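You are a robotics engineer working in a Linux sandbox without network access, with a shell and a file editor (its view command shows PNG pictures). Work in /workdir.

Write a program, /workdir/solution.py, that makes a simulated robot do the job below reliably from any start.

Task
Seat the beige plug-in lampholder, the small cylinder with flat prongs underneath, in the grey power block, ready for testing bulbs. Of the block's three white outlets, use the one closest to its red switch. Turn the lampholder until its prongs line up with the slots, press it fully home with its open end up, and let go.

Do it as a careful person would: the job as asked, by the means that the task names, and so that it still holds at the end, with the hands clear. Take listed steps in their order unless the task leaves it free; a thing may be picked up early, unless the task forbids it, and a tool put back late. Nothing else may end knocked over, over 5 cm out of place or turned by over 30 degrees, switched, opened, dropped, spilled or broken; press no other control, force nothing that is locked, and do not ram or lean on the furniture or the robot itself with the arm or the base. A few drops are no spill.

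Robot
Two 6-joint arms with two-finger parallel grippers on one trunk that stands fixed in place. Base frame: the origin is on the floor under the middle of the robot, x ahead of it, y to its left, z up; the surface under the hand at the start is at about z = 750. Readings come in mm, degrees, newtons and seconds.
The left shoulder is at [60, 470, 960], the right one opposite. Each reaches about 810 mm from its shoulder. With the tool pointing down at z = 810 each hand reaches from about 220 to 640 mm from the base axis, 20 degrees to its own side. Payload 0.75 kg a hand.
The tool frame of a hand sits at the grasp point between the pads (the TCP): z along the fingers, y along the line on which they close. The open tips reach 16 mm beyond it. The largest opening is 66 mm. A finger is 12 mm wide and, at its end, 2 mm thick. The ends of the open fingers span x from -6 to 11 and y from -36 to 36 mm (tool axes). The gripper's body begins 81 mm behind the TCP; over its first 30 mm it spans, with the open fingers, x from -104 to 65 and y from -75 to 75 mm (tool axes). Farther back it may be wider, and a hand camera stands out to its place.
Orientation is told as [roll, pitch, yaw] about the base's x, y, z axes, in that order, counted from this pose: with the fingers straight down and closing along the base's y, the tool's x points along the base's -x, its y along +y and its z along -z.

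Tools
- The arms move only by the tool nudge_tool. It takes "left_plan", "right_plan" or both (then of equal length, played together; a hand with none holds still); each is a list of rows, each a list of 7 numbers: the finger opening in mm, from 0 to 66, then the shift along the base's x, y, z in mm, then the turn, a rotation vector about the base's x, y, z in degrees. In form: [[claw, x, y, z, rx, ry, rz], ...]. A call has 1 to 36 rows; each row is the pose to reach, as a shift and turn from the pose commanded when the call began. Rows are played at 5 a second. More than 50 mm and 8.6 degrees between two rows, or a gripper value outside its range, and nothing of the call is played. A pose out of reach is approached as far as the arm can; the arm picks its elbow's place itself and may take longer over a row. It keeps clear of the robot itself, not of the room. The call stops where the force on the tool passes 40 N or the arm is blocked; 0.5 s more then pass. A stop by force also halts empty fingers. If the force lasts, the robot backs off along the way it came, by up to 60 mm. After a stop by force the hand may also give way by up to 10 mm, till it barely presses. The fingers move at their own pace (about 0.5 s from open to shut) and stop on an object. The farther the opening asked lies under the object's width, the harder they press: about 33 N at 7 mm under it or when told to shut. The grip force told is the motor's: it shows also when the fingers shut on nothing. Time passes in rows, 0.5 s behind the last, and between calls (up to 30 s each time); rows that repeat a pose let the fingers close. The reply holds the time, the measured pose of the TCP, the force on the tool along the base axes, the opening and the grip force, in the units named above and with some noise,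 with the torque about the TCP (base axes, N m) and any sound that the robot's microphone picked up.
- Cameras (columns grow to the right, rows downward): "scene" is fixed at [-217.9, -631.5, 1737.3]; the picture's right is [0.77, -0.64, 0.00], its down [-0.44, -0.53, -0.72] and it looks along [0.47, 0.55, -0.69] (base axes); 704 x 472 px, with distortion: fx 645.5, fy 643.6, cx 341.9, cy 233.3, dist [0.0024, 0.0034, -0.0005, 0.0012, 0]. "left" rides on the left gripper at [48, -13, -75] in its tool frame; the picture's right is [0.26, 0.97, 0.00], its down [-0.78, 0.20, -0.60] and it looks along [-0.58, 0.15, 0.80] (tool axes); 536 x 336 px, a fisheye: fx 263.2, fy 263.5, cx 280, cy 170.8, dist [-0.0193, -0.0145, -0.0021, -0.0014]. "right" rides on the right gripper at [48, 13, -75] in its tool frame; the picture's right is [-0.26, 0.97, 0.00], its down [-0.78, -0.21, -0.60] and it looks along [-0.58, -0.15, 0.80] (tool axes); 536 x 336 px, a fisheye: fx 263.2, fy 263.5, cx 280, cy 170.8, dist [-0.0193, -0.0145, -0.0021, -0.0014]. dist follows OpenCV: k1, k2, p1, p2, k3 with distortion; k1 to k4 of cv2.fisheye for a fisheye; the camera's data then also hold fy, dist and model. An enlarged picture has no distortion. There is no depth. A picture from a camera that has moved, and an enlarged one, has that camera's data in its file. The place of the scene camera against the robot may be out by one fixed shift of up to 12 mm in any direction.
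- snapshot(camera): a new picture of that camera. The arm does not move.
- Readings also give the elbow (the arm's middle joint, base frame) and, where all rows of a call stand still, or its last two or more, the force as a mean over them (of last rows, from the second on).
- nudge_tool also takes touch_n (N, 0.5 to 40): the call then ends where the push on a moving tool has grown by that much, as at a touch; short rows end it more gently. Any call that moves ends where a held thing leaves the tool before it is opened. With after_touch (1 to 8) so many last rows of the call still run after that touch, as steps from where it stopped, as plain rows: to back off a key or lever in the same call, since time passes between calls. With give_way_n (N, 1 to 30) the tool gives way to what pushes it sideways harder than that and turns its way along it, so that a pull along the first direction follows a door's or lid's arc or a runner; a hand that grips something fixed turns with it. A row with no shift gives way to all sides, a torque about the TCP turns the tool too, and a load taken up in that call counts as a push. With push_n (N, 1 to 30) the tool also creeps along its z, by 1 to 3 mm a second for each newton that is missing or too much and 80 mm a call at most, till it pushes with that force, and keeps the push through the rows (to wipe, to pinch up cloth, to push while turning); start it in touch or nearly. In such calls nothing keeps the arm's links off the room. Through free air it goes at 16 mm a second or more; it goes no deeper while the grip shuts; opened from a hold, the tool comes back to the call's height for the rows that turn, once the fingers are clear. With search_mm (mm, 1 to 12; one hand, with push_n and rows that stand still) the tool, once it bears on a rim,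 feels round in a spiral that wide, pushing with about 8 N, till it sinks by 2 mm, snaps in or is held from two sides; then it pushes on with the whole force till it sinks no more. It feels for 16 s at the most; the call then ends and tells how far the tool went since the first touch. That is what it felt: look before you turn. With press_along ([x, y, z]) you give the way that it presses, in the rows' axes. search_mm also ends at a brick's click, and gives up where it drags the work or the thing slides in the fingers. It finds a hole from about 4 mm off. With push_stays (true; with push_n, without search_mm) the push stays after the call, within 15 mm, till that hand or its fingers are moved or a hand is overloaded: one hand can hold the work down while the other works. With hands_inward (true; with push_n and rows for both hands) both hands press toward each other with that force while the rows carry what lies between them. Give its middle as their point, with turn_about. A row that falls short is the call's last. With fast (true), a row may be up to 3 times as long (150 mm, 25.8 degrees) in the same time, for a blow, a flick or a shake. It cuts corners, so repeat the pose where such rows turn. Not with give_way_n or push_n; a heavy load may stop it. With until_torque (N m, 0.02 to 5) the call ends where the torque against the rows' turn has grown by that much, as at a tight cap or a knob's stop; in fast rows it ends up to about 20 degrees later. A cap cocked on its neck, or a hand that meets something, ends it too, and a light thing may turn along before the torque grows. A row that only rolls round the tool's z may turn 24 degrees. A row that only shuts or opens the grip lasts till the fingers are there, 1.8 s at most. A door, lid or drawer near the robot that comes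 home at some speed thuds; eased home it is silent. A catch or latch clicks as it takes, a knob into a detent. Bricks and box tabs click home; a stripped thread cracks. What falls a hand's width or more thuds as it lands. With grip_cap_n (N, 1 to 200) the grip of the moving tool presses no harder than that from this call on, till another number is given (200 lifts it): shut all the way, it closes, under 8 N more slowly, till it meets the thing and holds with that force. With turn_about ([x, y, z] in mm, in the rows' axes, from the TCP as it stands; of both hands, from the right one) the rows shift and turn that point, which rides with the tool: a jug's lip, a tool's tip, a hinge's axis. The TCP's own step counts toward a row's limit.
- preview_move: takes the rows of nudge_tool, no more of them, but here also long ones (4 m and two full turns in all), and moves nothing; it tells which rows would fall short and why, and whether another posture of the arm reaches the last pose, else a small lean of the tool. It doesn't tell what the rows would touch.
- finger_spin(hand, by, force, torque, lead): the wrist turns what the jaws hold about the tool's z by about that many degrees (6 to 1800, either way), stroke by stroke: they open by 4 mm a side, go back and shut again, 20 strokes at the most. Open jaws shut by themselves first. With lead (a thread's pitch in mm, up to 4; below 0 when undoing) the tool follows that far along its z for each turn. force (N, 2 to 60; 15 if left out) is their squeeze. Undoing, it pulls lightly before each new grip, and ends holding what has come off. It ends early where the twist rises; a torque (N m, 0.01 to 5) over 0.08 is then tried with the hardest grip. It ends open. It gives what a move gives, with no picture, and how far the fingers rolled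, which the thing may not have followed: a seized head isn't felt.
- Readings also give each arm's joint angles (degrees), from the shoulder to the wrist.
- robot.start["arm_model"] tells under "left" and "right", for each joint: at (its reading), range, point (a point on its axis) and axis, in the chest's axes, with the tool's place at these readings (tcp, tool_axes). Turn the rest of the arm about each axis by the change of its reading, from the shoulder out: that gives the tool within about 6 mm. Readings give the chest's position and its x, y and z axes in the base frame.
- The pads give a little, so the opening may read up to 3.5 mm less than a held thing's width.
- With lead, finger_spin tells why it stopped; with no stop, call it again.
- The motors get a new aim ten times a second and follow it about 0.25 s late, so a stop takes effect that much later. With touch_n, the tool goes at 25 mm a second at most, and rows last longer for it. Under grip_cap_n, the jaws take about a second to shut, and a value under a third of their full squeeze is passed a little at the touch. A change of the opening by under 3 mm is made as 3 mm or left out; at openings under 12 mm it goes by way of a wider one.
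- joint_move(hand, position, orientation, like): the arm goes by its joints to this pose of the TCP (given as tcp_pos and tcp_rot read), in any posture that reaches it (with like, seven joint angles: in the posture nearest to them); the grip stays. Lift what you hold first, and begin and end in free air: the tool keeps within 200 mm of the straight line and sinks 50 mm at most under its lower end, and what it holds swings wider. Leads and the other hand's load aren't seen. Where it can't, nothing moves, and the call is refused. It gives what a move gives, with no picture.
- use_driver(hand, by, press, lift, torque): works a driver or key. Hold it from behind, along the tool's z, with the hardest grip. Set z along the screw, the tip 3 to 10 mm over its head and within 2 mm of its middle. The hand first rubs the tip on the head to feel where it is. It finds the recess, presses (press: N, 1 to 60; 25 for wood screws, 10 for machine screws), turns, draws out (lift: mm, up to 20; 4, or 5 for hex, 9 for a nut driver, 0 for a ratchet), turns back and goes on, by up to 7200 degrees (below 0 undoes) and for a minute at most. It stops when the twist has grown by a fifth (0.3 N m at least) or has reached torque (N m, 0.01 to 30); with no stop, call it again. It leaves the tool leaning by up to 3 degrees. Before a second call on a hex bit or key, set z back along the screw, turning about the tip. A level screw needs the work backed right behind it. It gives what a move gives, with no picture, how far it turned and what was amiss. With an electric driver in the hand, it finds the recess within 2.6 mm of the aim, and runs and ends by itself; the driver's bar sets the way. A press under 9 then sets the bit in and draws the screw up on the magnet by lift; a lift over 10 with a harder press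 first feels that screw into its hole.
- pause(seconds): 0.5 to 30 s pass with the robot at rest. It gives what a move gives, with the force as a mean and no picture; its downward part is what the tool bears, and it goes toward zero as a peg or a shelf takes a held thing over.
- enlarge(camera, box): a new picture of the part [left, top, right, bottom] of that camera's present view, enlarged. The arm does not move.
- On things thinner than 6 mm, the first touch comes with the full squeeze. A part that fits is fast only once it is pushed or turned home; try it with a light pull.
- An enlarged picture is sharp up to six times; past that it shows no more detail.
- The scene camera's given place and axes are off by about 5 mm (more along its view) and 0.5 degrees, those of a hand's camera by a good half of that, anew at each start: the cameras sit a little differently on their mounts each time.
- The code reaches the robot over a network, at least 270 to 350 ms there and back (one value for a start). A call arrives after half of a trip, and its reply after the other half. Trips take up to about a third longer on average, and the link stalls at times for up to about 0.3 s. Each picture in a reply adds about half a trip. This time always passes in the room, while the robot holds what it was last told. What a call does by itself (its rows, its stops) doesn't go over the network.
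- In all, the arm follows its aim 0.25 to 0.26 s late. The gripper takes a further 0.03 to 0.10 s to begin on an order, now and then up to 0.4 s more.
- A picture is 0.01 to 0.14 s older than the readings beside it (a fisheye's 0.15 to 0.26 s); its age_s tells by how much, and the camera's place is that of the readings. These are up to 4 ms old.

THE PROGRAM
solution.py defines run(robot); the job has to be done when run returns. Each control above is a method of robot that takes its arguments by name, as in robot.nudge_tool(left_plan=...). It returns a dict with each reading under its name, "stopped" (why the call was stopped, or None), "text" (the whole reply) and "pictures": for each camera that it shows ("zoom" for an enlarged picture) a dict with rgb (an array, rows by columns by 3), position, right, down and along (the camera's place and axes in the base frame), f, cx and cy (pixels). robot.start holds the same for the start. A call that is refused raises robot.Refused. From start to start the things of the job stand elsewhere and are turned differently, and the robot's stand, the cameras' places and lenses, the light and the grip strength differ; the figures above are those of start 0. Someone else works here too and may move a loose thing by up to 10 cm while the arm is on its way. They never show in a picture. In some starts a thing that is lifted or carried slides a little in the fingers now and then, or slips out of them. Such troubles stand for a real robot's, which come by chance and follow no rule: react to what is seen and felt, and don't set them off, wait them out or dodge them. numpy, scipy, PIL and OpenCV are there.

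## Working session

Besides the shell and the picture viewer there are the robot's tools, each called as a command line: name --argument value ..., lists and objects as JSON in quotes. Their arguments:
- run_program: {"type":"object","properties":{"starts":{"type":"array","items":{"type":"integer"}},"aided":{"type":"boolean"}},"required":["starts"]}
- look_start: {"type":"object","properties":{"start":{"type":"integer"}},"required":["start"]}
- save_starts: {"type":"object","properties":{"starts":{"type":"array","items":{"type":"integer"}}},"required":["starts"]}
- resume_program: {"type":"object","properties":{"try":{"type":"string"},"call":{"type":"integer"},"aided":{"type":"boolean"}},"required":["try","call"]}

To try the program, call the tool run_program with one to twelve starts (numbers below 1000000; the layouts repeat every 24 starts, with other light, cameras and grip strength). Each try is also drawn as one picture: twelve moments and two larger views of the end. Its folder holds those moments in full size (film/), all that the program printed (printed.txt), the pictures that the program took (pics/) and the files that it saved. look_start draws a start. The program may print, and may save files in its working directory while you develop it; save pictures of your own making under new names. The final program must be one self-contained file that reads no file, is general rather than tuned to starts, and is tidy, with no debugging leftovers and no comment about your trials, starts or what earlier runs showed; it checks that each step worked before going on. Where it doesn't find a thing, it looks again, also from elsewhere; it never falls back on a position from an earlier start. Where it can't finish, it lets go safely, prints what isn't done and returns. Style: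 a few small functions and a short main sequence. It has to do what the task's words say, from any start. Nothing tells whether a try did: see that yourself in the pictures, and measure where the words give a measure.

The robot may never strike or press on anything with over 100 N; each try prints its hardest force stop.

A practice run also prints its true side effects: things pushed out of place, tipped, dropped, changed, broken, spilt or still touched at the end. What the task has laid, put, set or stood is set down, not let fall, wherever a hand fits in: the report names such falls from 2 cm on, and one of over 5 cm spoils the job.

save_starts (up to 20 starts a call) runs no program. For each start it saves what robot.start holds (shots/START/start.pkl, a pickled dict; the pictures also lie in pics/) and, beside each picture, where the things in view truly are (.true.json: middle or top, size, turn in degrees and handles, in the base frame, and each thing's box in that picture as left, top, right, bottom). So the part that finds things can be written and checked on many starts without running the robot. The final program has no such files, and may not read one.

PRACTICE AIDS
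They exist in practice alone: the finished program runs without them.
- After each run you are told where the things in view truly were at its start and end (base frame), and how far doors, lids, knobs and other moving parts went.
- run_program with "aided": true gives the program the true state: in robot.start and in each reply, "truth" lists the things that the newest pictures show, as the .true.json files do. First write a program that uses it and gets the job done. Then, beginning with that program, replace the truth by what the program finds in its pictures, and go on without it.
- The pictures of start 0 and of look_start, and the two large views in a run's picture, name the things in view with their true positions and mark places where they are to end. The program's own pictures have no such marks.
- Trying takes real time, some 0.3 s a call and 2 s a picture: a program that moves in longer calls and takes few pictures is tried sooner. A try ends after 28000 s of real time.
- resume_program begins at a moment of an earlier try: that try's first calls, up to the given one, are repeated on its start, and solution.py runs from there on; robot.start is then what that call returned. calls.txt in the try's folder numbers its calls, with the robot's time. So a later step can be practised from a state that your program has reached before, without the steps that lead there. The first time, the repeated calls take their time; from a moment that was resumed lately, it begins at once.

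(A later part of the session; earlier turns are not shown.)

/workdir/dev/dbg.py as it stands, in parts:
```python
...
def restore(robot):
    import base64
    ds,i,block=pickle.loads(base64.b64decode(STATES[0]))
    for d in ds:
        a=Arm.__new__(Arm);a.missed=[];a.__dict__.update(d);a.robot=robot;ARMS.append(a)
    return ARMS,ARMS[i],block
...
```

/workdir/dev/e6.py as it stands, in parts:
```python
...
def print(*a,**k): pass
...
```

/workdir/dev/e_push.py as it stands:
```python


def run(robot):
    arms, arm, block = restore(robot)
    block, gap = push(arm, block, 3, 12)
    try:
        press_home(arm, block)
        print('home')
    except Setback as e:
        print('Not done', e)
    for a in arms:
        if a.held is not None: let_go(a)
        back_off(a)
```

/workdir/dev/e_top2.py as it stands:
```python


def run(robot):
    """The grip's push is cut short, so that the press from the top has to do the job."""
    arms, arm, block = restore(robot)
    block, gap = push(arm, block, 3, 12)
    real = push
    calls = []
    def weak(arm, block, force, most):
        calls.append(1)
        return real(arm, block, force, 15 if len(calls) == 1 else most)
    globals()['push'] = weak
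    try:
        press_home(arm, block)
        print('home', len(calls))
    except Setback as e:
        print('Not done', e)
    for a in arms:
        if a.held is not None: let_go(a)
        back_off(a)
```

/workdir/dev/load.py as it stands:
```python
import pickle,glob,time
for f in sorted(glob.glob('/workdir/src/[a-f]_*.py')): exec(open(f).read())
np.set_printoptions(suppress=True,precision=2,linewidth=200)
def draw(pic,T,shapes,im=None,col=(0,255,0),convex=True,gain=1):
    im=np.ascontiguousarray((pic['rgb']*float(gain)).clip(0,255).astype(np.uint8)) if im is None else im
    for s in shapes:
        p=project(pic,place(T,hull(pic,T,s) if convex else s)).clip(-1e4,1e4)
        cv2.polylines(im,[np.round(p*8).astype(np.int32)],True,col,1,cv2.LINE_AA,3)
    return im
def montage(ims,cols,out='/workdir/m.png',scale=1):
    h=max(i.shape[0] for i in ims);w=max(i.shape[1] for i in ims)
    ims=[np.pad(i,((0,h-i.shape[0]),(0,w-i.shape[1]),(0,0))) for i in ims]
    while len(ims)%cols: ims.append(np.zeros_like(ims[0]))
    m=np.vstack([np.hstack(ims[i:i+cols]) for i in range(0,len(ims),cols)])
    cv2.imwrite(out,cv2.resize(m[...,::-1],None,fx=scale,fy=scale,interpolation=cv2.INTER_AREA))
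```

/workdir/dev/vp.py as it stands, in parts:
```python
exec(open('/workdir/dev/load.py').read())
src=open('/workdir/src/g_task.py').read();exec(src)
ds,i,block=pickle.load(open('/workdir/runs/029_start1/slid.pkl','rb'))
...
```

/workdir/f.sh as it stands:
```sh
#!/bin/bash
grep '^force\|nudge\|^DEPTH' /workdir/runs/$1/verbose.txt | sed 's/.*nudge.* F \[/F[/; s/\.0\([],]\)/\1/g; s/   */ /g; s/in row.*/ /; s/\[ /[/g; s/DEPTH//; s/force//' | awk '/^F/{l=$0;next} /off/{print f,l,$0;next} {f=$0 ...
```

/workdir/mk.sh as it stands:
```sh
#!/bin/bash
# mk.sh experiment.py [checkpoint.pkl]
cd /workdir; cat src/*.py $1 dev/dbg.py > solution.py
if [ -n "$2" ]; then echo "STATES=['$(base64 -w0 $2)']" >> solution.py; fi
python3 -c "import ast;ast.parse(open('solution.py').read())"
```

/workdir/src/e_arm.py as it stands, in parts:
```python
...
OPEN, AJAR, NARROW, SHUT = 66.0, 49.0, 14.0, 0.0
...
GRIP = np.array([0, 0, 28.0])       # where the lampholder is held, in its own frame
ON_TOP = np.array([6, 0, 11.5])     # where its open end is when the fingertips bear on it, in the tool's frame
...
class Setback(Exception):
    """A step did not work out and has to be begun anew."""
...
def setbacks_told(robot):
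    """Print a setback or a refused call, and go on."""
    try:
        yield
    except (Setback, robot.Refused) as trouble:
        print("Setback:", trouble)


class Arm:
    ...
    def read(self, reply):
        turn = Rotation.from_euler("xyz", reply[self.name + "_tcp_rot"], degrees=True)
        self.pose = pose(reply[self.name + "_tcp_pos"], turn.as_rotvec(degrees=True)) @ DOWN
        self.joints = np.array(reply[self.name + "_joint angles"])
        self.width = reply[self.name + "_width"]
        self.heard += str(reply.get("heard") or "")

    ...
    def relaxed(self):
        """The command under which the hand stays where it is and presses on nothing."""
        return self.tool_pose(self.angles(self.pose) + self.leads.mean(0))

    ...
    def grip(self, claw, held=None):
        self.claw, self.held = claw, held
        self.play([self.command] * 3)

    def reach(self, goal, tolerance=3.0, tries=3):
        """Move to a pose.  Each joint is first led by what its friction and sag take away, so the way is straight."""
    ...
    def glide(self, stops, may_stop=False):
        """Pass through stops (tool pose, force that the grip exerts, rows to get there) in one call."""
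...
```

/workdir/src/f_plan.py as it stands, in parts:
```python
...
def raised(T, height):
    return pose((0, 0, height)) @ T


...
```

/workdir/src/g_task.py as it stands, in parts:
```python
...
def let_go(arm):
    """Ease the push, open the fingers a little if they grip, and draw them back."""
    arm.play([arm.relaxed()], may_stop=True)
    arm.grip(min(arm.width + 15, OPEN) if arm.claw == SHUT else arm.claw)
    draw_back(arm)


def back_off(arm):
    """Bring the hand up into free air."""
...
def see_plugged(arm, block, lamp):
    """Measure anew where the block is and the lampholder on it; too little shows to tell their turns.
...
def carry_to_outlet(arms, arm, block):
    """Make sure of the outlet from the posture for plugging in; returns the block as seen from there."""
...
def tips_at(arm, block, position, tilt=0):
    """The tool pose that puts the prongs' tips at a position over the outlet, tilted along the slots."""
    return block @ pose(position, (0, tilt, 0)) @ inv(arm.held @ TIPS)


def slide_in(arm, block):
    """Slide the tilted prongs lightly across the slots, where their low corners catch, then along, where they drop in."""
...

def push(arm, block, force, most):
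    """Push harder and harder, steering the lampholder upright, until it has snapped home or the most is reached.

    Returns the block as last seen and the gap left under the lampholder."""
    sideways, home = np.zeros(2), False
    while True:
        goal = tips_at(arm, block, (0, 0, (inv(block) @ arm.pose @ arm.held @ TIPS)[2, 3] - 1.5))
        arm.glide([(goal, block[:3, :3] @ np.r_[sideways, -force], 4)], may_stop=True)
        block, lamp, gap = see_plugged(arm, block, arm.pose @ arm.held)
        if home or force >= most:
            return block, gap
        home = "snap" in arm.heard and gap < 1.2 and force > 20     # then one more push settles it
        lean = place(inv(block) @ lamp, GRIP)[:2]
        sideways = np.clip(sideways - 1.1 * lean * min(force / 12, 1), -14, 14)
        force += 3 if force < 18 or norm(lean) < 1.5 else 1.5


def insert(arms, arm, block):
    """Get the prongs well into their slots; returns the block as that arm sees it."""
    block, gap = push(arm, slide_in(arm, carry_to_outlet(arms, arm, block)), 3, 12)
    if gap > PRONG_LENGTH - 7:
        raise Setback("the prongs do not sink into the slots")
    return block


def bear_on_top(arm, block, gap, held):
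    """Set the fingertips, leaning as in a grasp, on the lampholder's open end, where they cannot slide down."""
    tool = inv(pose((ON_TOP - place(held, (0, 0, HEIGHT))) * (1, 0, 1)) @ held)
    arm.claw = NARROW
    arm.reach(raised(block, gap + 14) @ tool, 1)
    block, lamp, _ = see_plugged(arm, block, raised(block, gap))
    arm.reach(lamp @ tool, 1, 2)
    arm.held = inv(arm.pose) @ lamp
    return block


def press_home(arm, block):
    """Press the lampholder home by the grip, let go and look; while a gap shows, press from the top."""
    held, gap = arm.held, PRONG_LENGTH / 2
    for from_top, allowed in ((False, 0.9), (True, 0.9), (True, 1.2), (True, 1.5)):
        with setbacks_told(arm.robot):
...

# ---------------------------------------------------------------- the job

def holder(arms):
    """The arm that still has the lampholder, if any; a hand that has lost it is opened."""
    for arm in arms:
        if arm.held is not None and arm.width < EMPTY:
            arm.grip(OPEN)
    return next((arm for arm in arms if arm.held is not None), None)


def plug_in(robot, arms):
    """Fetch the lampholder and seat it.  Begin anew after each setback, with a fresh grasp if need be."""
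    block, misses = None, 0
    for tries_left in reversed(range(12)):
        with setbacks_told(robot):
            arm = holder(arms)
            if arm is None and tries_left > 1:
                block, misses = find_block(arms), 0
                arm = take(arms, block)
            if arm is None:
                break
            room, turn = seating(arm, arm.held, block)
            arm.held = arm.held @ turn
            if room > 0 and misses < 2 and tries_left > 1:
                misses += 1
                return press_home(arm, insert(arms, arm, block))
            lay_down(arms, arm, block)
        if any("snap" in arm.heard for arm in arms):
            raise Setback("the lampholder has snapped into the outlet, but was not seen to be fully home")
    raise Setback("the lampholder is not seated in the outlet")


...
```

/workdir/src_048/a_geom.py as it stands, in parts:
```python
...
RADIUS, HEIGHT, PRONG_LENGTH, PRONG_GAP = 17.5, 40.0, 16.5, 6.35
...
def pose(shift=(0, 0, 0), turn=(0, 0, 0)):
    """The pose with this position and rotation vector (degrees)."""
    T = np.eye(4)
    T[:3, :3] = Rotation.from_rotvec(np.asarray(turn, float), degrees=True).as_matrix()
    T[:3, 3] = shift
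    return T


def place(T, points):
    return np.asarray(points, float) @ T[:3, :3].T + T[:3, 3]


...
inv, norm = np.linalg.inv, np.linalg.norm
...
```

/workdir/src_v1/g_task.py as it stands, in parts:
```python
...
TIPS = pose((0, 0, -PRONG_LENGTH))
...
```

resume_program --try "050_start101" --call 50 --aided true

```text
start 101: the program ran to its end; ended at 121 s after 26 calls; force stops 0; side effects: none; picture: runs/051_start101/film.png
truly, at the start (base frame, mm): plug-in lampholder middle [308.0, 123.0, 778.0], turned 27.0 degrees; right bench outlet middle [490.0, -45.0, 781.0], turned -90.0 degrees; reset button middle [480.0, -84.0, 792.0], slid to -0.0 (shut 0.0, open 3.0); power block switch middle [490.0, -142.0, 794.0], turned to -12.0 degrees (shut -12.0, open 12.0); test button middle [500.0, -84.0, 792.0], slid to -0.0 (shut 0.0, open 3.0); dimmer knob middle [490.0, -213.0, 797.0], turned to 135.0 degrees (shut -135.0, open 135.0); pliers middle [433.0, -249.0, 758.0], turned 88.0 degrees; insulating tape middle [500.0, -322.0, 759.0], turned -90.0 degrees; outlet tester middle [578.0, 159.0, 763.0], turned -107.0 degrees; cross screwdriver middle [595.0, -225.0, 765.0], turned -84.0 degrees; voltage pen middle [585.0, 0.0, 759.0], turned 99.0 degrees; battery cap middle [575.0, 73.0, 759.0], turned 99.0 degrees
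truly, at the end (base frame, mm): plug-in lampholder middle [489.0, -45.0, 802.0], turned -91.0 degrees; right bench outlet middle [490.0, -45.0, 781.0], turned -90.0 degrees; reset button middle [480.0, -84.0, 792.0], slid to -0.0 (shut 0.0, open 3.0); test button middle [500.0, -84.0, 792.0], slid to -0.0 (shut 0.0, open 3.0); power block switch middle [490.0, -142.0, 794.0], turned to -12.0 degrees (shut -12.0, open 12.0); voltage pen button middle [588.0, -14.0, 770.0], slid to -0.0 (shut 0.0, open 2.0); voltage pen middle [585.0, 0.0, 759.0], turned 99.0 degrees; battery cap middle [575.0, 73.0, 759.0], turned 99.0 degrees; dimmer knob middle [490.0, -213.0, 797.0], turned to 135.0 degrees (shut -135.0, open 135.0); outlet tester middle [578.0, 159.0, 763.0], turned -107.0 degrees; pliers middle [433.0, -249.0, 758.0], turned 88.0 degrees; cross screwdriver middle [595.0, -225.0, 765.0], turned -84.0 degrees; chrome cover plate middle [700.0, -80.0, 760.0], turned -90.0 degrees; insulating tape middle [500.0, -322.0, 759.0], turned -90.0 degrees; extension cord middle [442.0, 538.0, 754.0]; neutral cord tail middle [431.0, 585.0, 753.0]
truly, parts that move: reset button slides from 0 (shut) to 3 (open) mm: -0 at the start, -0 to -0 on the way, -0 at the end; power block switch turns from -12 (shut) to 12 (open) degrees: -12 at the start, -12 to -12 on the way, -12 at the end; test button slides from 0 (shut) to 3 (open) mm: -0 at the start, -0 to -0 on the way, -0 at the end; dimmer knob turns from -135 (shut) to 135 (open) degrees: 135 at the start, 135 to 135 on the way, 135 at the end; fourth lampholder turns from -2 (shut) to 2 (open) degrees: 0 at the start, 0 to 0 on the way, 0 at the end; voltage pen button slides from 0 (shut) to 2 (open) mm: -0 at the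 start, -0 to -0 on the way, -0 at the end
home
```

```bash
cd /workdir; ./f.sh 051_start101
```

```text
 F[11.8, 25.1, 4.3] w 34.4   9.7 off [0.3 0.6] grip [-3.5 -1.4 1.3] ([491, -45, 809], -91, 2)
 F[-5.2, -5.3, 11.7] w 34.4   9.9 off [0.9 0.1] grip [-3.5 -1.4 1.7] ([491, -46, 808], -91, 3)
 F[7.3, 17, 12.8] w 34.4   10.0 off [0.8 -0.1] grip [-3.6 -1.5 1.4] ([491, -46, 808], -91, 3)
 F[-0.2, -1, 15.6] w 34.4   10.3 off [0.8 0. ] grip [-3.2 -1.3 1.6] ([491, -46, 808], -91, 3)
 F[3.1, 14, 18] w 34.3   10.9 off [1.4 -0.2] grip [-3.8 -1.7 1.2] ([492, -46, 807], -91, 4)
 F[-7.3, -13.6, 21.9] w 34.3   11.0 off [1.7 -0.3] grip [-3.6 -1.8 1.4] ([492, -46, 807], -91, 4)
 F[17.4, 21.5, 23] w 34.3   11.7 off [1. -0.1] grip [-3.4 -1.4 1.1] ([491, -46, 807], -92, 3)
 F[12.6, 11.6, 26.4] w 34.3   12.1 off [0.1 0.7] grip [-3.6 -1.5 0.6] ([491, -45, 806], -91, 2)
 F[13.4, 19.2, 25.6] w 34.3 HEARD snap  16.2 off [-1.1 0.6] grip [-3.6 -1.3 1.5] ([489, -45, 803], -91, 0)
 F[-5.4, -3.5, 32.7] w 34.3   16.4 off [-1.2 0.5] grip [-3.9 -1.4 1.6] ([489, -45, 802], -91, 0)
 F[6.6, 12.3, -7.5] w 49.3   16.9 off [-1.3 0.3] grip [0.9 -0. 43.2] ([489, -45, 802], -91, 0)
```

```bash
cd /workdir; tail -9 runs/050_start101/verbose.txt | cut -c1-110; cat > dev/e_tilt.py <<'EOF'


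def run(robot):
    arms, arm, block = restore(robot)
    arm.read(robot.start); arm.command = arm.relaxed(); arm.heard = 'snap'
    real, calls = push, []
    def skip(arm, block, force, most):
        calls.append(1)
        return (block, 1.3) if len(calls) == 1 else real(arm, block, force, most)
    globals()['push'] = skip
    try:
        press_home(arm, block)
        print('home', len(calls))
    except Setback as e:
        print('Not done', e)
    for a in arms:
        if a.held is not None: let_go(a)
        back_off(a)
EOF
./mk.sh dev/e_tilt.py runs/050_start101/slid.pkl
```

```text
DEPTH 15.0 off [ 0.7 -0.3] grip [-3.9 -1.7  0.4] ([491.0, -46.0, 804.0], -92.0, 4)
    69 nudge r 111.1 step [ 0.   2.3 26.5 64.6  4.3 -5.3  2.3]  -> [489.9, -34.9, 828.8] [-5.3, -56.6, -19.0] 
    70 nudge r 113.0 step [49.2  0.   0.   0.   0.   0.   0. ]  -> [489.7, -35.2, 829.1] [-5.7, -56.9, -18.6] 
    71 nudge r 114.9 step [ 49.2 -29.9  12.8  39.1   0.6   0.2   0.1]  -> [460.6, -23.6, 857.0] [-6.1, -56.8, 
fit_block see_plugged [[496.3 -40.6 805.6] z[-8.  7. 99.] yaw92]
DEPTH 15.2 off [ 1.  -0.7] grip [-2.2  0.6 43.5] ([491.0, -46.0, 804.0], -92.0, 3)
press_home None
    73 nudge r 117.4 step [ 49.2 -28.5  11.6  30.1   0.2   0.1  -0. ]  -> [433.9, -12.2, 885.7] [-7.2, -56.3, 
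    74 nudge r 119.1 step [66.  -1.3 -1.7 27.8 -0.2  0.4  0. ]  -> [431.9, -11.3, 913.4] [-7.9, -56.0, -16.8] 
```

resume_program --try "050_start101" --call 67 --aided true

```text
start 101: the program ran to its end; ended at 131 s after 15 calls; force stops 8, the hardest at 41 N; side effects: socket adapter is still touched; picture: runs/052_start101/film.png
truly, at the start (base frame, mm): plug-in lampholder middle [308.0, 123.0, 778.0], turned 27.0 degrees; right bench outlet middle [490.0, -45.0, 781.0], turned -90.0 degrees; reset button middle [480.0, -84.0, 792.0], slid to -0.0 (shut 0.0, open 3.0); power block switch middle [490.0, -142.0, 794.0], turned to -12.0 degrees (shut -12.0, open 12.0); test button middle [500.0, -84.0, 792.0], slid to -0.0 (shut 0.0, open 3.0); dimmer knob middle [490.0, -213.0, 797.0], turned to 135.0 degrees (shut -135.0, open 135.0); pliers middle [433.0, -249.0, 758.0], turned 88.0 degrees; insulating tape middle [500.0, -322.0, 759.0], turned -90.0 degrees; outlet tester middle [578.0, 159.0, 763.0], turned -107.0 degrees; cross screwdriver middle [595.0, -225.0, 765.0], turned -84.0 degrees; voltage pen middle [585.0, 0.0, 759.0], turned 99.0 degrees; battery cap middle [575.0, 73.0, 759.0], turned 99.0 degrees
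truly, at the end (base frame, mm): plug-in lampholder middle [488.0, -46.0, 804.0], turned -89.0 degrees; right bench outlet middle [490.0, -45.0, 781.0], turned -90.0 degrees; reset button middle [480.0, -84.0, 792.0], slid to -0.0 (shut 0.0, open 3.0); test button middle [500.0, -84.0, 792.0], slid to -0.0 (shut 0.0, open 3.0); power block switch middle [490.0, -142.0, 794.0], turned to -12.0 degrees (shut -12.0, open 12.0); voltage pen middle [585.0, 0.0, 759.0], turned 99.0 degrees; battery cap middle [575.0, 73.0, 759.0], turned 99.0 degrees; dimmer knob middle [490.0, -213.0, 797.0], turned to 135.0 degrees (shut -135.0, open 135.0); cross screwdriver middle [595.0, -225.0, 765.0], turned -84.0 degrees; chrome cover plate middle [700.0, -80.0, 760.0], turned -90.0 degrees; pliers middle [433.0, -249.0, 758.0], turned 88.0 degrees; outlet tester middle [578.0, 159.0, 763.0], turned -107.0 degrees; insulating tape middle [500.0, -322.0, 759.0], turned -90.0 degrees; fourth lampholder middle [529.0, 453.0, 767.0], turned to 0.0 degrees (shut -2.0, open 2.0); insulation offcut middle [822.0, 30.0, 765.0], turned 108.0 degrees; split cord end middle [438.0, 538.0, 752.0], turned -90.0 degrees
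truly, parts that move: reset button slides from 0 (shut) to 3 (open) mm: -0 at the start, -0 to -0 on the way, -0 at the end; power block switch turns from -12 (shut) to 12 (open) degrees: -12 at the start, -12 to -12 on the way, -12 at the end; test button slides from 0 (shut) to 3 (open) mm: -0 at the start, -0 to -0 on the way, -0 at the end; dimmer knob turns from -135 (shut) to 135 (open) degrees: 135 at the start, 135 to 135 on the way, 135 at the end; voltage pen button slides from 0 (shut) to 2 (open) mm: -0 at the start, -0 to -0 on the way, -0 at the end; fourth lampholder turns from -2 (shut) to 2 (open) degrees: 0 at the start, 0 to 0 on the way, 0 at the end
Setback: stopped in row 1 (right hand): the force on the tool passed its limit at 40 N (the readings are from after the stop); the commanded pose is now the measured one
Setback: stopped in row 4 (right hand): the force on the tool passed its limit at 40 N (the readings are from after the stop); the commanded pose is now the measured one
Setback: stopped in row 3 (right hand): the force on the tool passed its limit at 40 N (the readings are from after the stop); the commanded pose is now the measured one
Setback: stopped in row 7 (right hand): the force on the tool passed its limit at 41 N (the readings are from after the stop); the commanded pose is now the measured one
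Setback: stopped in row 3 (right hand): the force on the tool passed its limit at 40 N (the readings are from after the stop); the commanded pose is now the measured one
Setback: stopped in row 6 (right hand): the force on the tool passed its limit at 40 N (the readings are from after the stop); the commanded pose is now the measured one
Setback: stopped in row 4 (right hand): the force on the tool passed its limit at 40 N (the readings are from after the stop); the commanded pose is now the measured one
Not done the lampholder does not show fully home
^^^^^^^^^^^^^^^^^^^^^
  File "solution.py", line 534, in reach
    self.play([self.tool_pose(before + lead), self.tool_pose(wanted + lead)])
    ~~~~~~~~~^^^^^^^^^^^^^^^^^^^^^^^^^^^^^^^^^^^^^^^^^^^^^^^^^^^^^^^^^^^^^^^^
  File "solution.py", line 519, in play
    self.follow(poses[-1], self.robot.nudge_tool(**{self.name + "_plan": rows}), may_stop)
    ~~~~~~~~~~~^^^^^^^^^^^^^^^^^^^^^^^^^^^^^^^^^^^^^^^^^^^^^^^^^^^^^^^^^^^^^^^^^^^^^^^^^^^
  File "solution.py", line 510, in follow
    raise Setback(reply["stopped"])
<run_path>.Setback: stopped in row 4 (right hand): the force on the tool passed its limit at 40 N (the readings are from after the stop); the commanded pose is now the measured one
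```

```bash
cd /workdir; ./f.sh 052_start101
```

```text
(no output)
```

```bash
cd /workdir; grep nudge runs/052_start101/verbose.txt | sed 's/   */ /g; s/ q \[.*\] F/ F/; s/(right hand.*//' | cut -c1-210; grep -h "passed its limit" -A2 runs/050_start109/verbose.txt runs/044_start7/verbose.txt | grep nudge | sed 's/   */ /g; s/ q \[.*\] F/ F/; s/(right hand.*//;s/(left hand.*//' | cut -c1-210; python3 - <<'EOF'
import pickle
L=pickle.load(open('runs/052_start101/log.pkl','rb'))
for e in [e for e in L if e[0]=='move'][:3]: print(e[4]['text'][:700].replace('\n',' | '));print()
EOF
```

```text
 1 nudge r 109.7 step [0. 0. 0. 0. 0. 0. 0.] -> [490.2, -35.7, 829.3] [-5.6, -56.9, -18.8] F [0.6, 18.0, 28.2] w 34.2 
 2 nudge r 110.8 step [49.2 0. 0. 0. 0. 0. 0. ] -> [488.7, -39.0, 820.5] [-7.2, -56.3, -18.1] F [-2.0, -3.6, -1.6] w 48.0 stopped in row 1 
 3 nudge r 112.3 step [14. -3.4 5.6 61. -0.8 -2.8 1.2] -> [488.7, -35.2, 821.4] [-6.8, -56.6, -17.4] F [-9.8, -19.2, 0.5] w 34.8 stopped in row 4 
 4 nudge r 113.6 step [14. 0. 0. 0. 0. 0. 0.] -> [488.8, -35.2, 821.4] [-6.8, -56.6, -17.4] F [-3.1, -6.2, 0.0] w 34.8 
 5 nudge r 115.2 step [14. 0. 0. 0. 0. 0. 0.] -> [488.8, -35.2, 821.4] [-6.8, -56.6, -17.4] F [-2.4, -6.3, 0.2] w 34.8 
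 6 nudge r 116.7 step [ 14. -28.9 12.5 39.9 0.6 0.2 -0.1] -> [488.5, -35.2, 821.5] [-6.4, -56.6, -17.7] F [-7.4, -14.5, 0.1] w 34.8 stopped in row 3 
 7 nudge r 118.8 step [14. -2.7 2.7 61.7 -0.8 -2.6 0.1] -> [488.4, -35.1, 822.2] [-8.3, -56.5, -15.6] F [-6.9, -17.1, 0.8] w 35.0 stopped in row 7 
 8 nudge r 120.0 step [14. 0. 0. 0. 0. 0. 0.] -> [488.6, -35.0, 822.2] [-8.2, -56.5, -15.6] F [-7.7, -15.9, 0.9] w 35.0 
 9 nudge r 121.8 step [14. 0. 0. 0. 0. 0. 0.] -> [488.6, -35.0, 822.2] [-8.2, -56.5, -15.7] F [-6.9, -13.6, 0.6] w 34.9 
 10 nudge r 123.2 step [ 14. -28.8 12.6 39.9 0.7 0.1 -0.1] -> [488.4, -35.1, 822.3] [-7.8, -56.5, -16.0] F [-7.8, -15.6, 0.4] w 34.9 stopped in row 3 
 11 nudge r 125.2 step [14. -2.6 2.6 60.9 -0. -2.9 -0.4] -> [488.4, -34.9, 822.5] [-8.1, -56.5, -15.7] F [-10.7, -21.0, -0.4] w 34.9 stopped in row 6 
 12 nudge r 126.5 step [14. 0. 0. 0. 0. 0. 0.] -> [488.5, -34.9, 822.5] [-8.1, -56.5, -15.7] F [-1.6, -4.6, 0.8] w 34.9 
 13 nudge r 128.1 step [14. 0. 0. 0. 0. 0. 0.] -> [488.5, -34.9, 822.5] [-8.1, -56.6, -15.7] F [0.2, -4.9, -0.1] w 34.8 
 14 nudge r 129.6 step [ 14. -29. 12.4 39.8 0.6 0.1 -0.1] -> [488.3, -35.0, 822.6] [-7.5, -56.6, -16.3] F [-5.6, -13.1, 0.0] w 34.8 stopped in row 4 
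 15 nudge r 131.2 step [ 14. -29.1 12.4 39.9 0.6 0.2 -0.1] -> [488.4, -35.0, 822.6] [-7.5, -56.5, -16.3] F [1.2, 4.1, 0.0] w 34.8 stopped in row 4 
 self.follow(poses[-1], self.robot.nudge_tool(**{self.name + "_plan": rows}), may_stop)
 68 nudge r 106.5 step [ 0. -1.3 -0.3 -7.8 -0.4 -0. 0.1] -> [487.6, -92.5, 819.8] [0.0, -43.2, 76.2] F [-0.9, 0.4, 1.1] w 33.1 stopped in row 5 
 136 nudge l 218.4 step [ 0. 7.4 2.2 -1.8 0.2 -0.6 0.8] -> [534.5, -38.7, 817.1] [3.0, -50.4, -75.5] F [-4.7, 3.1, -0.9] w 33.9 stopped in row 5 
 138 nudge l 221.3 step [ 0. -6.7 20.8 -79.3 5.2 3.7 0.3] -> [535.1, -39.3, 816.8] [2.5, -50.7, -74.7] F [-5.8, 5.1, 1.4] w 33.9 stopped in row 8 
time: 109.7 | left_tcp_pos: [349.9, 330.5, 1023.9] | left_tcp_rot: [0.2, 1.2, -20.0] | left_contact_force: [0.1, -0.2, 0.2] | left_mean force: [1.35, -0.86, -0.34] | left_moment: [0.02, -0.01, 0.04] | left_width: 66.0 | left_grip_force: 0.1 | left_joint angles: [25.8, -5.8, 0.0, 103.7, -0.1, 83.4, 5.7] | left_elbow: [85.9, 458.1, 1265.1] | right_tcp_pos: [490.2, -35.7, 829.3] | right_tcp_rot: [-5.6, -56.9, -18.8] | right_contact_force: [0.6, 18.0, 28.2] | right_mean force: [1.2, 19.49, 28.58] | right_moment: [0.1, 0.32, -0.52] | right_width: 34.2 | right_grip_force: 27.9 | right_joint angles: [61.2, 63.9, 0.0, 45.7, -59.4, 76.8, 101.3] | right_elbow: [202.8, -210.9, 1038.0] | right joints allow a turn about the tool's z of: [70.

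time: 110.8 | left_tcp_pos: [349.9, 330.6, 1023.9] | left_tcp_rot: [0.2, 1.2, -20.0] | left_contact_force: [2.2, -0.7, 2.1] | left_mean force: [1.2, -0.32, -0.12] | left_moment: [0.13, 0.3, -0.03] | left_width: 66.0 | left_grip_force: 0.1 | left_joint angles: [25.8, -5.8, 0.0, 103.7, -0.1, 83.4, 5.7] | left_elbow: [85.9, 458.1, 1265.1] | right_tcp_pos: [488.7, -39.0, 820.5] | right_tcp_rot: [-7.2, -56.3, -18.1] | right_contact_force: [-2.0, -3.6, -1.6] | right_mean force: [-2.9, 16.04, 28.64] | right_moment: [0.1, 0.11, 0.0] | right_width: 48.0 | right_grip_force: 0.0 | right_joint angles: [61.1, 64.7, 0.0, 45.6, -58.8, 77.2, 101.2] | right_elbow: [204.0, -209.8, 1033.9] | right joints allow a turn about the tool's z of: [70.0, 

time: 112.3 | left_tcp_pos: [349.9, 330.6, 1023.9] | left_tcp_rot: [0.2, 1.2, -20.0] | left_contact_force: [2.1, -1.1, 2.0] | left_moment: [0.16, 0.31, -0.02] | left_width: 66.0 | left_grip_force: 0.1 | left_joint angles: [25.8, -5.8, 0.0, 103.7, -0.1, 83.4, 5.7] | left_elbow: [85.9, 458.1, 1265.1] | right_tcp_pos: [488.7, -35.2, 821.4] | right_tcp_rot: [-6.8, -56.6, -17.4] | right_contact_force: [-9.8, -19.2, 0.5] | right_moment: [-0.26, -0.22, -0.18] | right_width: 34.8 | right_grip_force: 28.3 | right_joint angles: [61.3, 64.7, 0.0, 45.6, -59.2, 76.5, 101.0] | right_elbow: [203.0, -210.1, 1034.2] | right joints allow a turn about the tool's z of: [70.0, -270.0] | chest position: [0.2, 0.2, 960.1] | chest axes: [[1.0, 0.0, -0.
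```

```bash
cd /workdir; python3 - <<'EOF'
def sub(f,a,b):
    s=open(f).read(); assert s.count(a)==1,(f,a,s.count(a)); open(f,'w').write(s.replace(a,b))
g='src/g_task.py'
sub(g,'''    arm.grip(min(arm.width + 15, OPEN) if arm.claw == SHUT else arm.claw)
''','''    arm.grip(min(arm.width + 15, OPEN) if arm.width > arm.claw + 5 else arm.claw)
''')
sub(g,'''    arm.claw = NARROW
    arm.reach(raised(block, gap + 14) @ tool, 1)
''','''    arm.reach(raised(block, gap + 14) @ tool, 1)
    arm.grip(NARROW)
''')
sub(g,'''    for arm in arms:
        with setbacks_told(robot):
            if arm.held is not None:
''','''    for arm in 2 * arms:        # the second round only moves a hand that was stopped in the first
        with setbacks_told(robot):
            if arm.held is not None:
''')
EOF
./mk.sh dev/e_tilt.py runs/050_start101/slid.pkl
```

```text
(no output)
```

resume_program --try "050_start101" --call 69 --aided true

```text
start 101: the program ran to its end; ended at 177 s after 47 calls; force stops 0; side effects: none; picture: runs/053_start101/film.png
truly, at the start (base frame, mm): plug-in lampholder middle [308.0, 123.0, 778.0], turned 27.0 degrees; right bench outlet middle [490.0, -45.0, 781.0], turned -90.0 degrees; reset button middle [480.0, -84.0, 792.0], slid to -0.0 (shut 0.0, open 3.0); power block switch middle [490.0, -142.0, 794.0], turned to -12.0 degrees (shut -12.0, open 12.0); test button middle [500.0, -84.0, 792.0], slid to -0.0 (shut 0.0, open 3.0); dimmer knob middle [490.0, -213.0, 797.0], turned to 135.0 degrees (shut -135.0, open 135.0); pliers middle [433.0, -249.0, 758.0], turned 88.0 degrees; insulating tape middle [500.0, -322.0, 759.0], turned -90.0 degrees; outlet tester middle [578.0, 159.0, 763.0], turned -107.0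 degrees; cross screwdriver middle [595.0, -225.0, 765.0], turned -84.0 degrees; voltage pen middle [585.0, 0.0, 759.0], turned 99.0 degrees; battery cap middle [575.0, 73.0, 759.0], turned 99.0 degrees
truly, at the end (base frame, mm): plug-in lampholder middle [490.0, -45.0, 803.0], turned -92.0 degrees; right bench outlet middle [490.0, -45.0, 781.0], turned -90.0 degrees; reset button middle [480.0, -84.0, 792.0], slid to -0.0 (shut 0.0, open 3.0); test button middle [500.0, -84.0, 792.0], slid to -0.0 (shut 0.0, open 3.0); power block switch middle [490.0, -142.0, 794.0], turned to -12.0 degrees (shut -12.0, open 12.0); voltage pen button middle [588.0, -14.0, 770.0], slid to -0.0 (shut 0.0, open 2.0); voltage pen middle [585.0, 0.0, 759.0], turned 99.0 degrees; battery cap middle [575.0, 73.0, 759.0], turned 99.0 degrees; dimmer knob middle [490.0, -213.0, 797.0], turned to 135.0 degrees (shut -135.0, open 135.0); outlet tester middle [578.0, 159.0, 763.0], turned -107.0 degrees; cross screwdriver middle [595.0, -225.0, 765.0], turned -84.0 degrees; pliers middle [433.0, -249.0, 758.0], turned 88.0 degrees; chrome cover plate middle [700.0, -80.0, 760.0], turned -90.0 degrees; insulating tape middle [500.0, -322.0, 759.0], turned -90.0 degrees; fourth lampholder middle [529.0, 453.0, 767.0], turned to 0.0 degrees (shut -2.0, open 2.0); split cord end middle [438.0, 538.0, 752.0], turned -90.0 degrees
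truly, parts that move: reset button slides from 0 (shut) to 3 (open) mm: -0 at the start, -0 to -0 on the way, -0 at the end; power block switch turns from -12 (shut) to 12 (open) degrees: -12 at the start, -12 to -12 on the way, -12 at the end; test button slides from 0 (shut) to 3 (open) mm: -0 at the start, -0 to -0 on the way, -0 at the end; dimmer knob turns from -135 (shut) to 135 (open) degrees: 135 at the start, 135 to 135 on the way, 135 at the end; voltage pen button slides from 0 (shut) to 2 (open) mm: -0 at the start, -0 to -0 on the way, -0 at the end; fourth lampholder turns from -2 (shut) to 2 (open) degrees: 0 at the start, 0 to 0 on the way, 0 at the end
Setback: the lampholder is not on its outlet
Setback: the lampholder is not on its outlet
home 2
```

```bash
cd /workdir; ./f.sh 053_start101
```

```text
 F[1, 1, -7.6] w 49.2   14.5 off [0.1 -0.1] grip [-0.7 1.9 39.9] ([491, -46, 804], -92, 3)
 F[-11, -21.4, 1.1] w 14.2   14.3 off [1.5 -1.5] grip [26.8 -2.7 27.8] ([491, -46, 804], -92, 3)
 F[0.6, 2.1, 11.2] w 14.3   15.1 off [1.8 -0.2] grip [18.1 -1.1 19.6] ([491, -45, 803], -92, 3)
 F[9.8, 21.2, 15.4] w 14.3   15.6 off [1.1 0.7] grip [17.7 -1.2 19.9] ([490, -45, 803], -92, 2)
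 F[10.7, 22.4, 16.3] w 14.4   16.5 off [-1.4 0.9] grip [17.1 -1.1 20.2] ([489, -45, 803], -93, 2)
 F[-5.5, 4.7, 19.7] w 14.5   16.4 off [0. -0.3] grip [17.6 -0.7 19.6] ([490, -45, 803], -93, 1)
 F[3.4, 23.5, 26] w 14.4   16.4 off [0.2 -0.2] grip [17.4 -0.6 19.8] ([490, -45, 803], -93, 1)
 F[-10.3, -3.7, 27.3] w 14.2   16.6 off [-0. -0.1] grip [17.6 -0.4 19.4] ([490, -45, 803], -93, 1)
 F[-7.6, 3.5, 29.6] w 14.1   16.6 off [0. -0.2] grip [17.3 -0.7 19.1] ([490, -45, 803], -93, 1)
 F[-0.5, -2.2, -8.4] w 14.2   15.3 off [-0.8 -0.4] grip [23.9 0.5 59.8] ([490, -45, 803], -92, 1)
 F[0.7, -0.2, -8.1] w 14.2   15.2 off [1.4 -1.5] grip [36.9 -0.2 67.8] ([490, -45, 803], -92, 1)
 F[1.9, 0.8, -7.8] w 14.2   15.1 off [1.5 -1.5] grip [38.2 -0.2 68.9] ([490, -45, 803], -92, 1)
```

```bash
cd /workdir; tail -42 runs/053_start101/verbose.txt | sed 's/step.*->/->/; s/   */ /g; s/ q \[.*\] F/ F/' | cut -c1-150; cat dev/show.py | head -50; ls runs/053_start101/pics | grep png | tail -8
```

```text
 14 nudge r 131.4 -> [488.2, -33.2, 857.9] [-7.4, -58.5, -16.8] F [9.8, 21.2, 15.4] w 14.3 
fit_block see_plugged [[495.7 -41.8 803.4] z[-8. 7. 99.] yaw92]
DEPTH 15.6 off [1.1 0.7] grip [17.7 -1.2 19.9] ([490.0, -45.0, 803.0], -92.0, 2)
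 16 nudge r 133.9 -> [485.0, -33.0, 857.5] [-6.9, -58.6, -17.4] F [10.7, 22.4, 16.3] w 14.4 
fit_block see_plugged [[495.5 -41.7 803.9] z[-8. 7. 99.] yaw92]
DEPTH 16.5 off [-1.4 0.9] grip [17.1 -1.1 20.2] ([489.0, -45.0, 803.0], -93.0, 2)
 18 nudge r 136.4 -> [487.3, -35.1, 857.4] [-6.3, -57.8, -18.6] F [-5.5, 4.7, 19.7] w 14.5 
fit_block see_plugged [[495.4 -41.8 803.6] z[-8. 7. 99.] yaw92]
DEPTH 16.4 off [ 0. -0.3] grip [17.6 -0.7 19.6] ([490.0, -45.0, 803.0], -93.0, 1)
 20 nudge r 138.9 -> [487.7, -35.3, 857.2] [-6.0, -57.8, -18.5] F [3.4, 23.5, 26.0] w 14.4 
fit_block see_plugged [[496. -41.9 803.5] z[-8. 7. 99.] yaw92]
DEPTH 16.4 off [ 0.2 -0.2] grip [17.4 -0.6 19.8] ([490.0, -45.0, 803.0], -93.0, 1)
 22 nudge r 141.4 -> [487.6, -35.3, 857.1] [-6.0, -57.7, -18.5] F [-10.3, -3.7, 27.3] w 14.2 
fit_block see_plugged [[495.7 -41.8 803.5] z[-8. 7. 99.] yaw92]
DEPTH 16.6 off [-0. -0.1] grip [17.6 -0.4 19.4] ([490.0, -45.0, 803.0], -93.0, 1)
 24 nudge r 143.9 -> [487.7, -35.5, 857.0] [-5.9, -57.6, -18.7] F [-7.6, 3.5, 29.6] w 14.1 
fit_block see_plugged [[495.6 -42. 803.9] z[-8. 7. 99.] yaw92]
DEPTH 16.6 off [ 0. -0.2] grip [17.3 -0.7 19.1] ([490.0, -45.0, 803.0], -93.0, 1)
 26 nudge r 146.7 -> [487.7, -35.7, 858.9] [-5.7, -57.6, -19.1] F [-9.5, -17.7, -0.4] w 14.2 
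 27 nudge r 148.4 -> [487.8, -35.6, 859.3] [-5.6, -57.6, -19.2] F [-8.3, -15.2, -0.5] w 14.2 
 28 nudge r 150.4 -> [460.8, -23.3, 887.7] [-5.8, -57.4, -19.2] F [-0.5, -2.2, -8.4] w 14.2 
fit_block see_plugged [[497.4 -42.5 806. ] z[-8. 7. 99.] yaw92]
DEPTH 15.3 off [-0.8 -0.4] grip [23.9 0.5 59.8] ([490.0, -45.0, 803.0], -92.0, 1)
 30 nudge r 153.2 -> [489.8, -35.4, 872.7] [-8.4, -58.9, -16.2] F [-4.6, -8.1, 4.4] w 14.2 
 31 nudge r 154.6 -> [490.2, -34.2, 871.0] [-8.2, -58.7, -16.4] F [-13.2, -24.6, 3.4] w 14.2 
 32 nudge r 156.3 -> [489.7, -34.7, 871.4] [-7.8, -58.6, -16.4] F [15.0, 29.7, -6.2] w 14.2 
 33 nudge r 157.9 -> [489.7, -34.9, 871.7] [-7.8, -58.6, -16.4] F [14.2, 26.3, -6.1] w 14.2 
 35 nudge r 159.8 -> [489.5, -34.5, 872.4] [-8.1, -58.7, -16.1] F [-3.1, -5.9, -0.8] w 14.2 
 36 nudge r 161.4 -> [489.6, -34.5, 872.7] [-8.0, -58.7, -16.1] F [-3.4, -4.7, -0.7] w 14.2 
 37 nudge r 163.3 -> [461.6, -22.1, 902.1] [-8.1, -58.7, -16.0] F [0.7, -0.2, -8.1] w 14.2 
fit_block see_plugged [[496.5 -42.6 807.5] z[-8. 7. 99.] yaw92]
DEPTH 15.2 off [ 1.4 -1.5] grip [36.9 -0.2 67.8] ([490.0, -45.0, 803.0], -92.0, 1)
 39 nudge r 166.0 -> [489.1, -33.2, 875.1] [-7.7, -58.8, -16.5] F [-4.8, -5.1, 4.1] w 14.2 
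 40 nudge r 167.4 -> [488.2, -34.1, 871.6] [-8.1, -58.5, -16.4] F [-7.0, -12.4, 3.3] w 14.2 
 41 nudge r 169.1 -> [488.4, -34.1, 871.6] [-8.2, -58.5, -16.2] F [2.5, 6.9, -6.9] w 14.2 
 42 nudge r 170.7 -> [488.5, -34.1, 872.2] [-8.1, -58.6, -16.4] F [3.9, 6.3, -5.9] w 14.2 
 44 nudge r 172.7 -> [489.1, -34.2, 873.3] [-7.9, -58.7, -16.5] F [6.6, 14.5, -1.6] w 14.2 
 45 nudge r 174.4 -> [489.1, -34.3, 873.2] [-8.0, -58.7, -16.4] F [6.3, 11.3, -0.7] w 14.2 
 46 nudge r 176.6 -> [461.6, -21.9, 903.9] [-8.2, -58.7, -16.2] F [1.9, 0.8, -7.8] w 14.2 
fit_block see_plugged [[496.5 -42.8 807.7] z[-8. 7. 99.] yaw92]
DEPTH 15.1 off [ 1.5 -1.5] grip [38.2 -0.2 68.9] ([490.0, -45.0, 803.0], -92.0, 1)
press_home None
import sys
exec(open('/workdir/dev/load.py').read())
SH=[p+(0,y,0) for y in OUTLETS_Y for p in [PLATE]+HOLES]
def items(run): return pickle.load(open(glob.glob(f'/workdir/runs/{run}*/log.pkl')[0],'rb'))
def overlays(run,kinds,mount=None):
    out=[];L=items(run);cur=None
    for e in L:
        if e[0]=='move':
            o=e[4];h=e[1];cur=pose(o[h+'_tcp_pos'],Rotation.from_euler('xyz',o[h+'_tcp_rot'],degrees=True).as_rotvec(degrees=True))@DOWN
        if e[0] not in kinds or cur is None: continue
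        if e[0]=='see_held': pic=e[2][0];im=draw(pic,cur@e[2][1],[BODY]+PRONGS)
        if e[0]=='see_resting': pic=e[1][0];im=draw(pic,e[2][0],[BODY]+PRONGS)
        if e[0]=='fit_block': pic=e[1][0];im=draw(pic,e[2][0],SH,convex=False)
        out.append(np.ascontiguousarray(im[::-1,::-1]))
    return out
if sys.argv[0].endswith("show.py"):
    ims=overlays(sys.argv[1],sys.argv[2].split(','));print(len(ims))
    if len(sys.argv)>3: ims=[ims[int(i)] for i in sys.argv[3].split(',')]
    montage(ims,3 if len(ims)<=6 else 4,scale=1 if len(ims)<=6 else .7)
115_zoom.png
118_zoom.png
120_zoom.png
125_zoom.png
130_zoom.png
135_zoom.png
141_zoom.png
145_zoom.png
```

```bash
cd /workdir; python3 - <<'EOF'
from PIL import Image
fs=['120','125','130','135']
W=Image.new('RGB',(4*400,400))
for i,f in enumerate(fs): W.paste(Image.open(f'runs/053_start101/pics/{f}_zoom.png').rotate(180).resize((400,400)),(400*i,0))
W.save('m.png')
EOF
```

```text
(no output)
```

View /workdir/m.png

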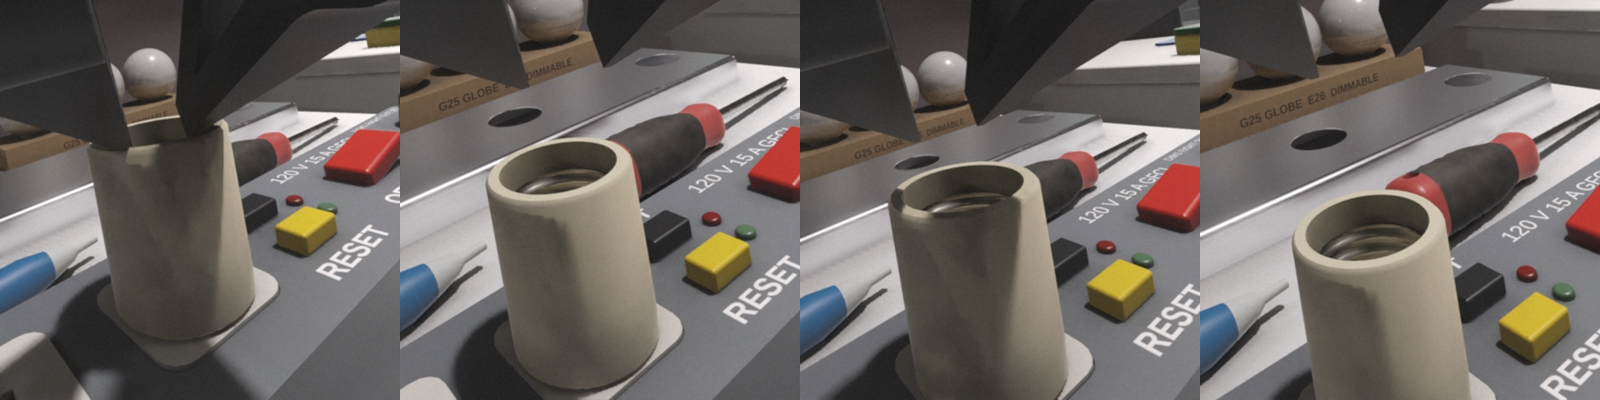

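```bash
cd /workdir; python3 - <<'EOF'
s=open('src/g_task.py').read()
a=s.index('def push(');b=s.index('# ---------------------------------------------------------------- the job')
s=s[:a]+'''def push(arm, block, force, most):
    """Push harder and harder, steering the lampholder upright, until it has snapped home or the most is reached.

    Returns block and lampholder as last seen, and the gap between them."""
    sideways, home = np.zeros(2), False
    while True:
        goal = tips_at(arm, block, (0, 0, (inv(block) @ arm.pose @ arm.held @ TIPS)[2, 3] - 1.5))
        arm.glide([(goal, block[:3, :3] @ np.r_[sideways, -force], 4)], may_stop=True)
        block, lamp, gap = see_plugged(arm, block, arm.pose @ arm.held)
        if home or force >= most:
            return block, lamp, gap
        home = "snap" in arm.heard and gap < 1.2 and force > 20     # then one more push settles it
        lean = place(inv(block) @ lamp, GRIP)[:2]
        sideways = np.clip(sideways - 1.1 * lean * min(force / 12, 1), -14, 14)
        force += 3 if force < 18 or norm(lean) < 1.5 else 1.5


def insert(arms, arm, block):
    """Get the prongs well into their slots; returns block, lampholder and gap as that arm sees them."""
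    block, lamp, gap = push(arm, slide_in(arm, carry_to_outlet(arms, arm, block)), 3, 12)
    if gap > PRONG_LENGTH - 7:
        raise Setback("the prongs do not sink into the slots")
    return block, lamp, gap


def bear_on_top(arm, lamp, held):
    """Set the fingertips, leaning as in a grasp, on the lampholder's open end, where they cannot slide down."""
    tool = lamp @ inv(pose((ON_TOP - place(held, (0, 0, HEIGHT))) * (1, 0, 1)) @ held)
    arm.reach(raised(tool, 14), 1)
    arm.grip(NARROW)
    arm.reach(tool, 1, 2)
    arm.held = inv(arm.pose) @ lamp


def press_home(arm, block, lamp, gap):
    """Press the lampholder home by the grip, let go and look; while a gap shows, press from the top."""
    held = arm.held
    with setbacks_told(arm.robot):
        block, lamp, gap = push(arm, block, 15, 33)
    with setbacks_told(arm.robot):
        let_go(arm)
        block, lamp, gap = see_plugged(arm, block, raised(block, gap))
        if gap < 0.9 and "snap" in arm.heard:
            return
    for allowed in (0.9, 1.2, 1.5):
        with setbacks_told(arm.robot):
            bear_on_top(arm, lamp, held)
            block, lamp, gap = push(arm, block, 6, 33)
        with setbacks_told(arm.robot):
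            let_go(arm)
        if gap < allowed:
            return
    raise Setback("the lampholder does not show fully home")


'''+s[b:]
s=s.replace('return press_home(arm, insert(arms, arm, block))','return press_home(arm, *insert(arms, arm, block))')
open('src/g_task.py','w').write(s)
for f in ('dev/e_tilt.py',):
    t=open(f).read()
    t=t.replace('(block, 1.3) if','(block, raised(block,1.3), 1.3) if').replace('press_home(arm, block)','press_home(arm, block, raised(block,1.3), 1.3)')
    open(f,'w').write(t)
for f in ('dev/e_top2.py','dev/e_push.py'):
    t=open(f).read()
    t=t.replace('block, gap = push(arm, block, 3, 12)','block, lamp, gap = push(arm, block, 3, 12)').replace('press_home(arm, block)','press_home(arm, block, lamp, gap)')
    open(f,'w').write(t)
EOF
./mk.sh dev/e_tilt.py runs/050_start101/slid.pkl
```

```text
(no output)
```

resume_program --try "050_start101" --call 69 --aided true

```text
start 101: the program ran to its end; ended at 152 s after 28 calls; force stops 2, the hardest at 40 N; side effects: none; picture: runs/054_start101/film.png
truly, at the start (base frame, mm): plug-in lampholder middle [308.0, 123.0, 778.0], turned 27.0 degrees; right bench outlet middle [490.0, -45.0, 781.0], turned -90.0 degrees; reset button middle [480.0, -84.0, 792.0], slid to -0.0 (shut 0.0, open 3.0); power block switch middle [490.0, -142.0, 794.0], turned to -12.0 degrees (shut -12.0, open 12.0); test button middle [500.0, -84.0, 792.0], slid to -0.0 (shut 0.0, open 3.0); dimmer knob middle [490.0, -213.0, 797.0], turned to 135.0 degrees (shut -135.0, open 135.0); pliers middle [433.0, -249.0, 758.0], turned 88.0 degrees; insulating tape middle [500.0, -322.0, 759.0], turned -90.0 degrees; outlet tester middle [578.0, 159.0, 763.0], turned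 -107.0 degrees; cross screwdriver middle [595.0, -225.0, 765.0], turned -84.0 degrees; voltage pen middle [585.0, 0.0, 759.0], turned 99.0 degrees; battery cap middle [575.0, 73.0, 759.0], turned 99.0 degrees
truly, at the end (base frame, mm): plug-in lampholder middle [490.0, -45.0, 803.0], turned -92.0 degrees; right bench outlet middle [490.0, -45.0, 781.0], turned -90.0 degrees; reset button middle [480.0, -84.0, 792.0], slid to -0.0 (shut 0.0, open 3.0); test button middle [500.0, -84.0, 792.0], slid to -0.0 (shut 0.0, open 3.0); power block switch middle [490.0, -142.0, 794.0], turned to -12.0 degrees (shut -12.0, open 12.0); voltage pen button middle [588.0, -14.0, 770.0], slid to -0.0 (shut 0.0, open 2.0); voltage pen middle [585.0, 0.0, 759.0], turned 99.0 degrees; battery cap middle [575.0, 73.0, 759.0], turned 99.0 degrees; dimmer knob middle [490.0, -213.0, 797.0], turned to 135.0 degrees (shut -135.0, open 135.0); outlet tester middle [578.0, 159.0, 763.0], turned -107.0 degrees; pliers middle [433.0, -249.0, 758.0], turned 88.0 degrees; cross screwdriver middle [595.0, -225.0, 765.0], turned -84.0 degrees; chrome cover plate middle [700.0, -80.0, 760.0], turned -90.0 degrees; fourth lampholder middle [529.0, 453.0, 767.0], turned to 0.0 degrees (shut -2.0, open 2.0); insulating tape middle [500.0, -322.0, 759.0], turned -90.0 degrees; split cord end middle [438.0, 538.0, 752.0], turned -90.0 degrees
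truly, parts that move: reset button slides from 0 (shut) to 3 (open) mm: -0 at the start, -0 to -0 on the way, -0 at the end; power block switch turns from -12 (shut) to 12 (open) degrees: -12 at the start, -12 to -12 on the way, -12 at the end; test button slides from 0 (shut) to 3 (open) mm: -0 at the start, -0 to -0 on the way, -0 at the end; dimmer knob turns from -135 (shut) to 135 (open) degrees: 135 at the start, 135 to 135 on the way, 135 at the end; voltage pen button slides from 0 (shut) to 2 (open) mm: -0 at the start, -0 to -0 on the way, -0 at the end; fourth lampholder turns from -2 (shut) to 2 (open) degrees: 0 at the start, 0 to 0 on the way, 0 at the end
home 2
```

```bash
cd /workdir; ./f.sh 054_start101; ./mk.sh dev/e_top2.py runs/050_start107/slid.pkl
```

```text
 F[1, 1, -7.6] w 49.2   14.5 off [0.1 -0.1] grip [-0.7 1.9 39.9] ([491, -46, 804], -92, 3)
 F[-1.2, 1.3, 9.4] w 14.3   14.7 off [1.1 0.6] grip [18.5 -2.3 19. ] ([491, -45, 803], -92, 3)
 F[3, 8.2, 12.8] w 14.6   15.3 off [1.8 0.1] grip [18.2 -2.2 19.9] ([491, -45, 803], -92, 3)
 F[0.6, 2, 16.8] w 14.7   16.6 off [-1.8 1.9] grip [17.8 -2.4 20.5] ([489, -44, 803], -93, 2)
 F[1, 26.1, 19.2] w 14.2   16.3 off [0.3 -0.1] grip [18.2 -0.6 17.9] ([490, -45, 803], -92, 1)
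 F[-7, -12.9, 0.7] w 14.2 stopped    16.4 off [-0.1 -0. ] grip [18.5 -0.3 17.6] ([490, -45, 803], -92, 1)
 F[-11.3, 5.3, 28.9] w 14.1   16.5 off [0.1 -0.4] grip [18.4 -0. 17.5] ([490, -45, 803], -92, 1)
 F[-8.3, -16.4, 0.6] w 14.0 stopped    16.5 off [-0.2 -0.2] grip [18.7 -0. 17.7] ([490, -45, 803], -92, 1)
```

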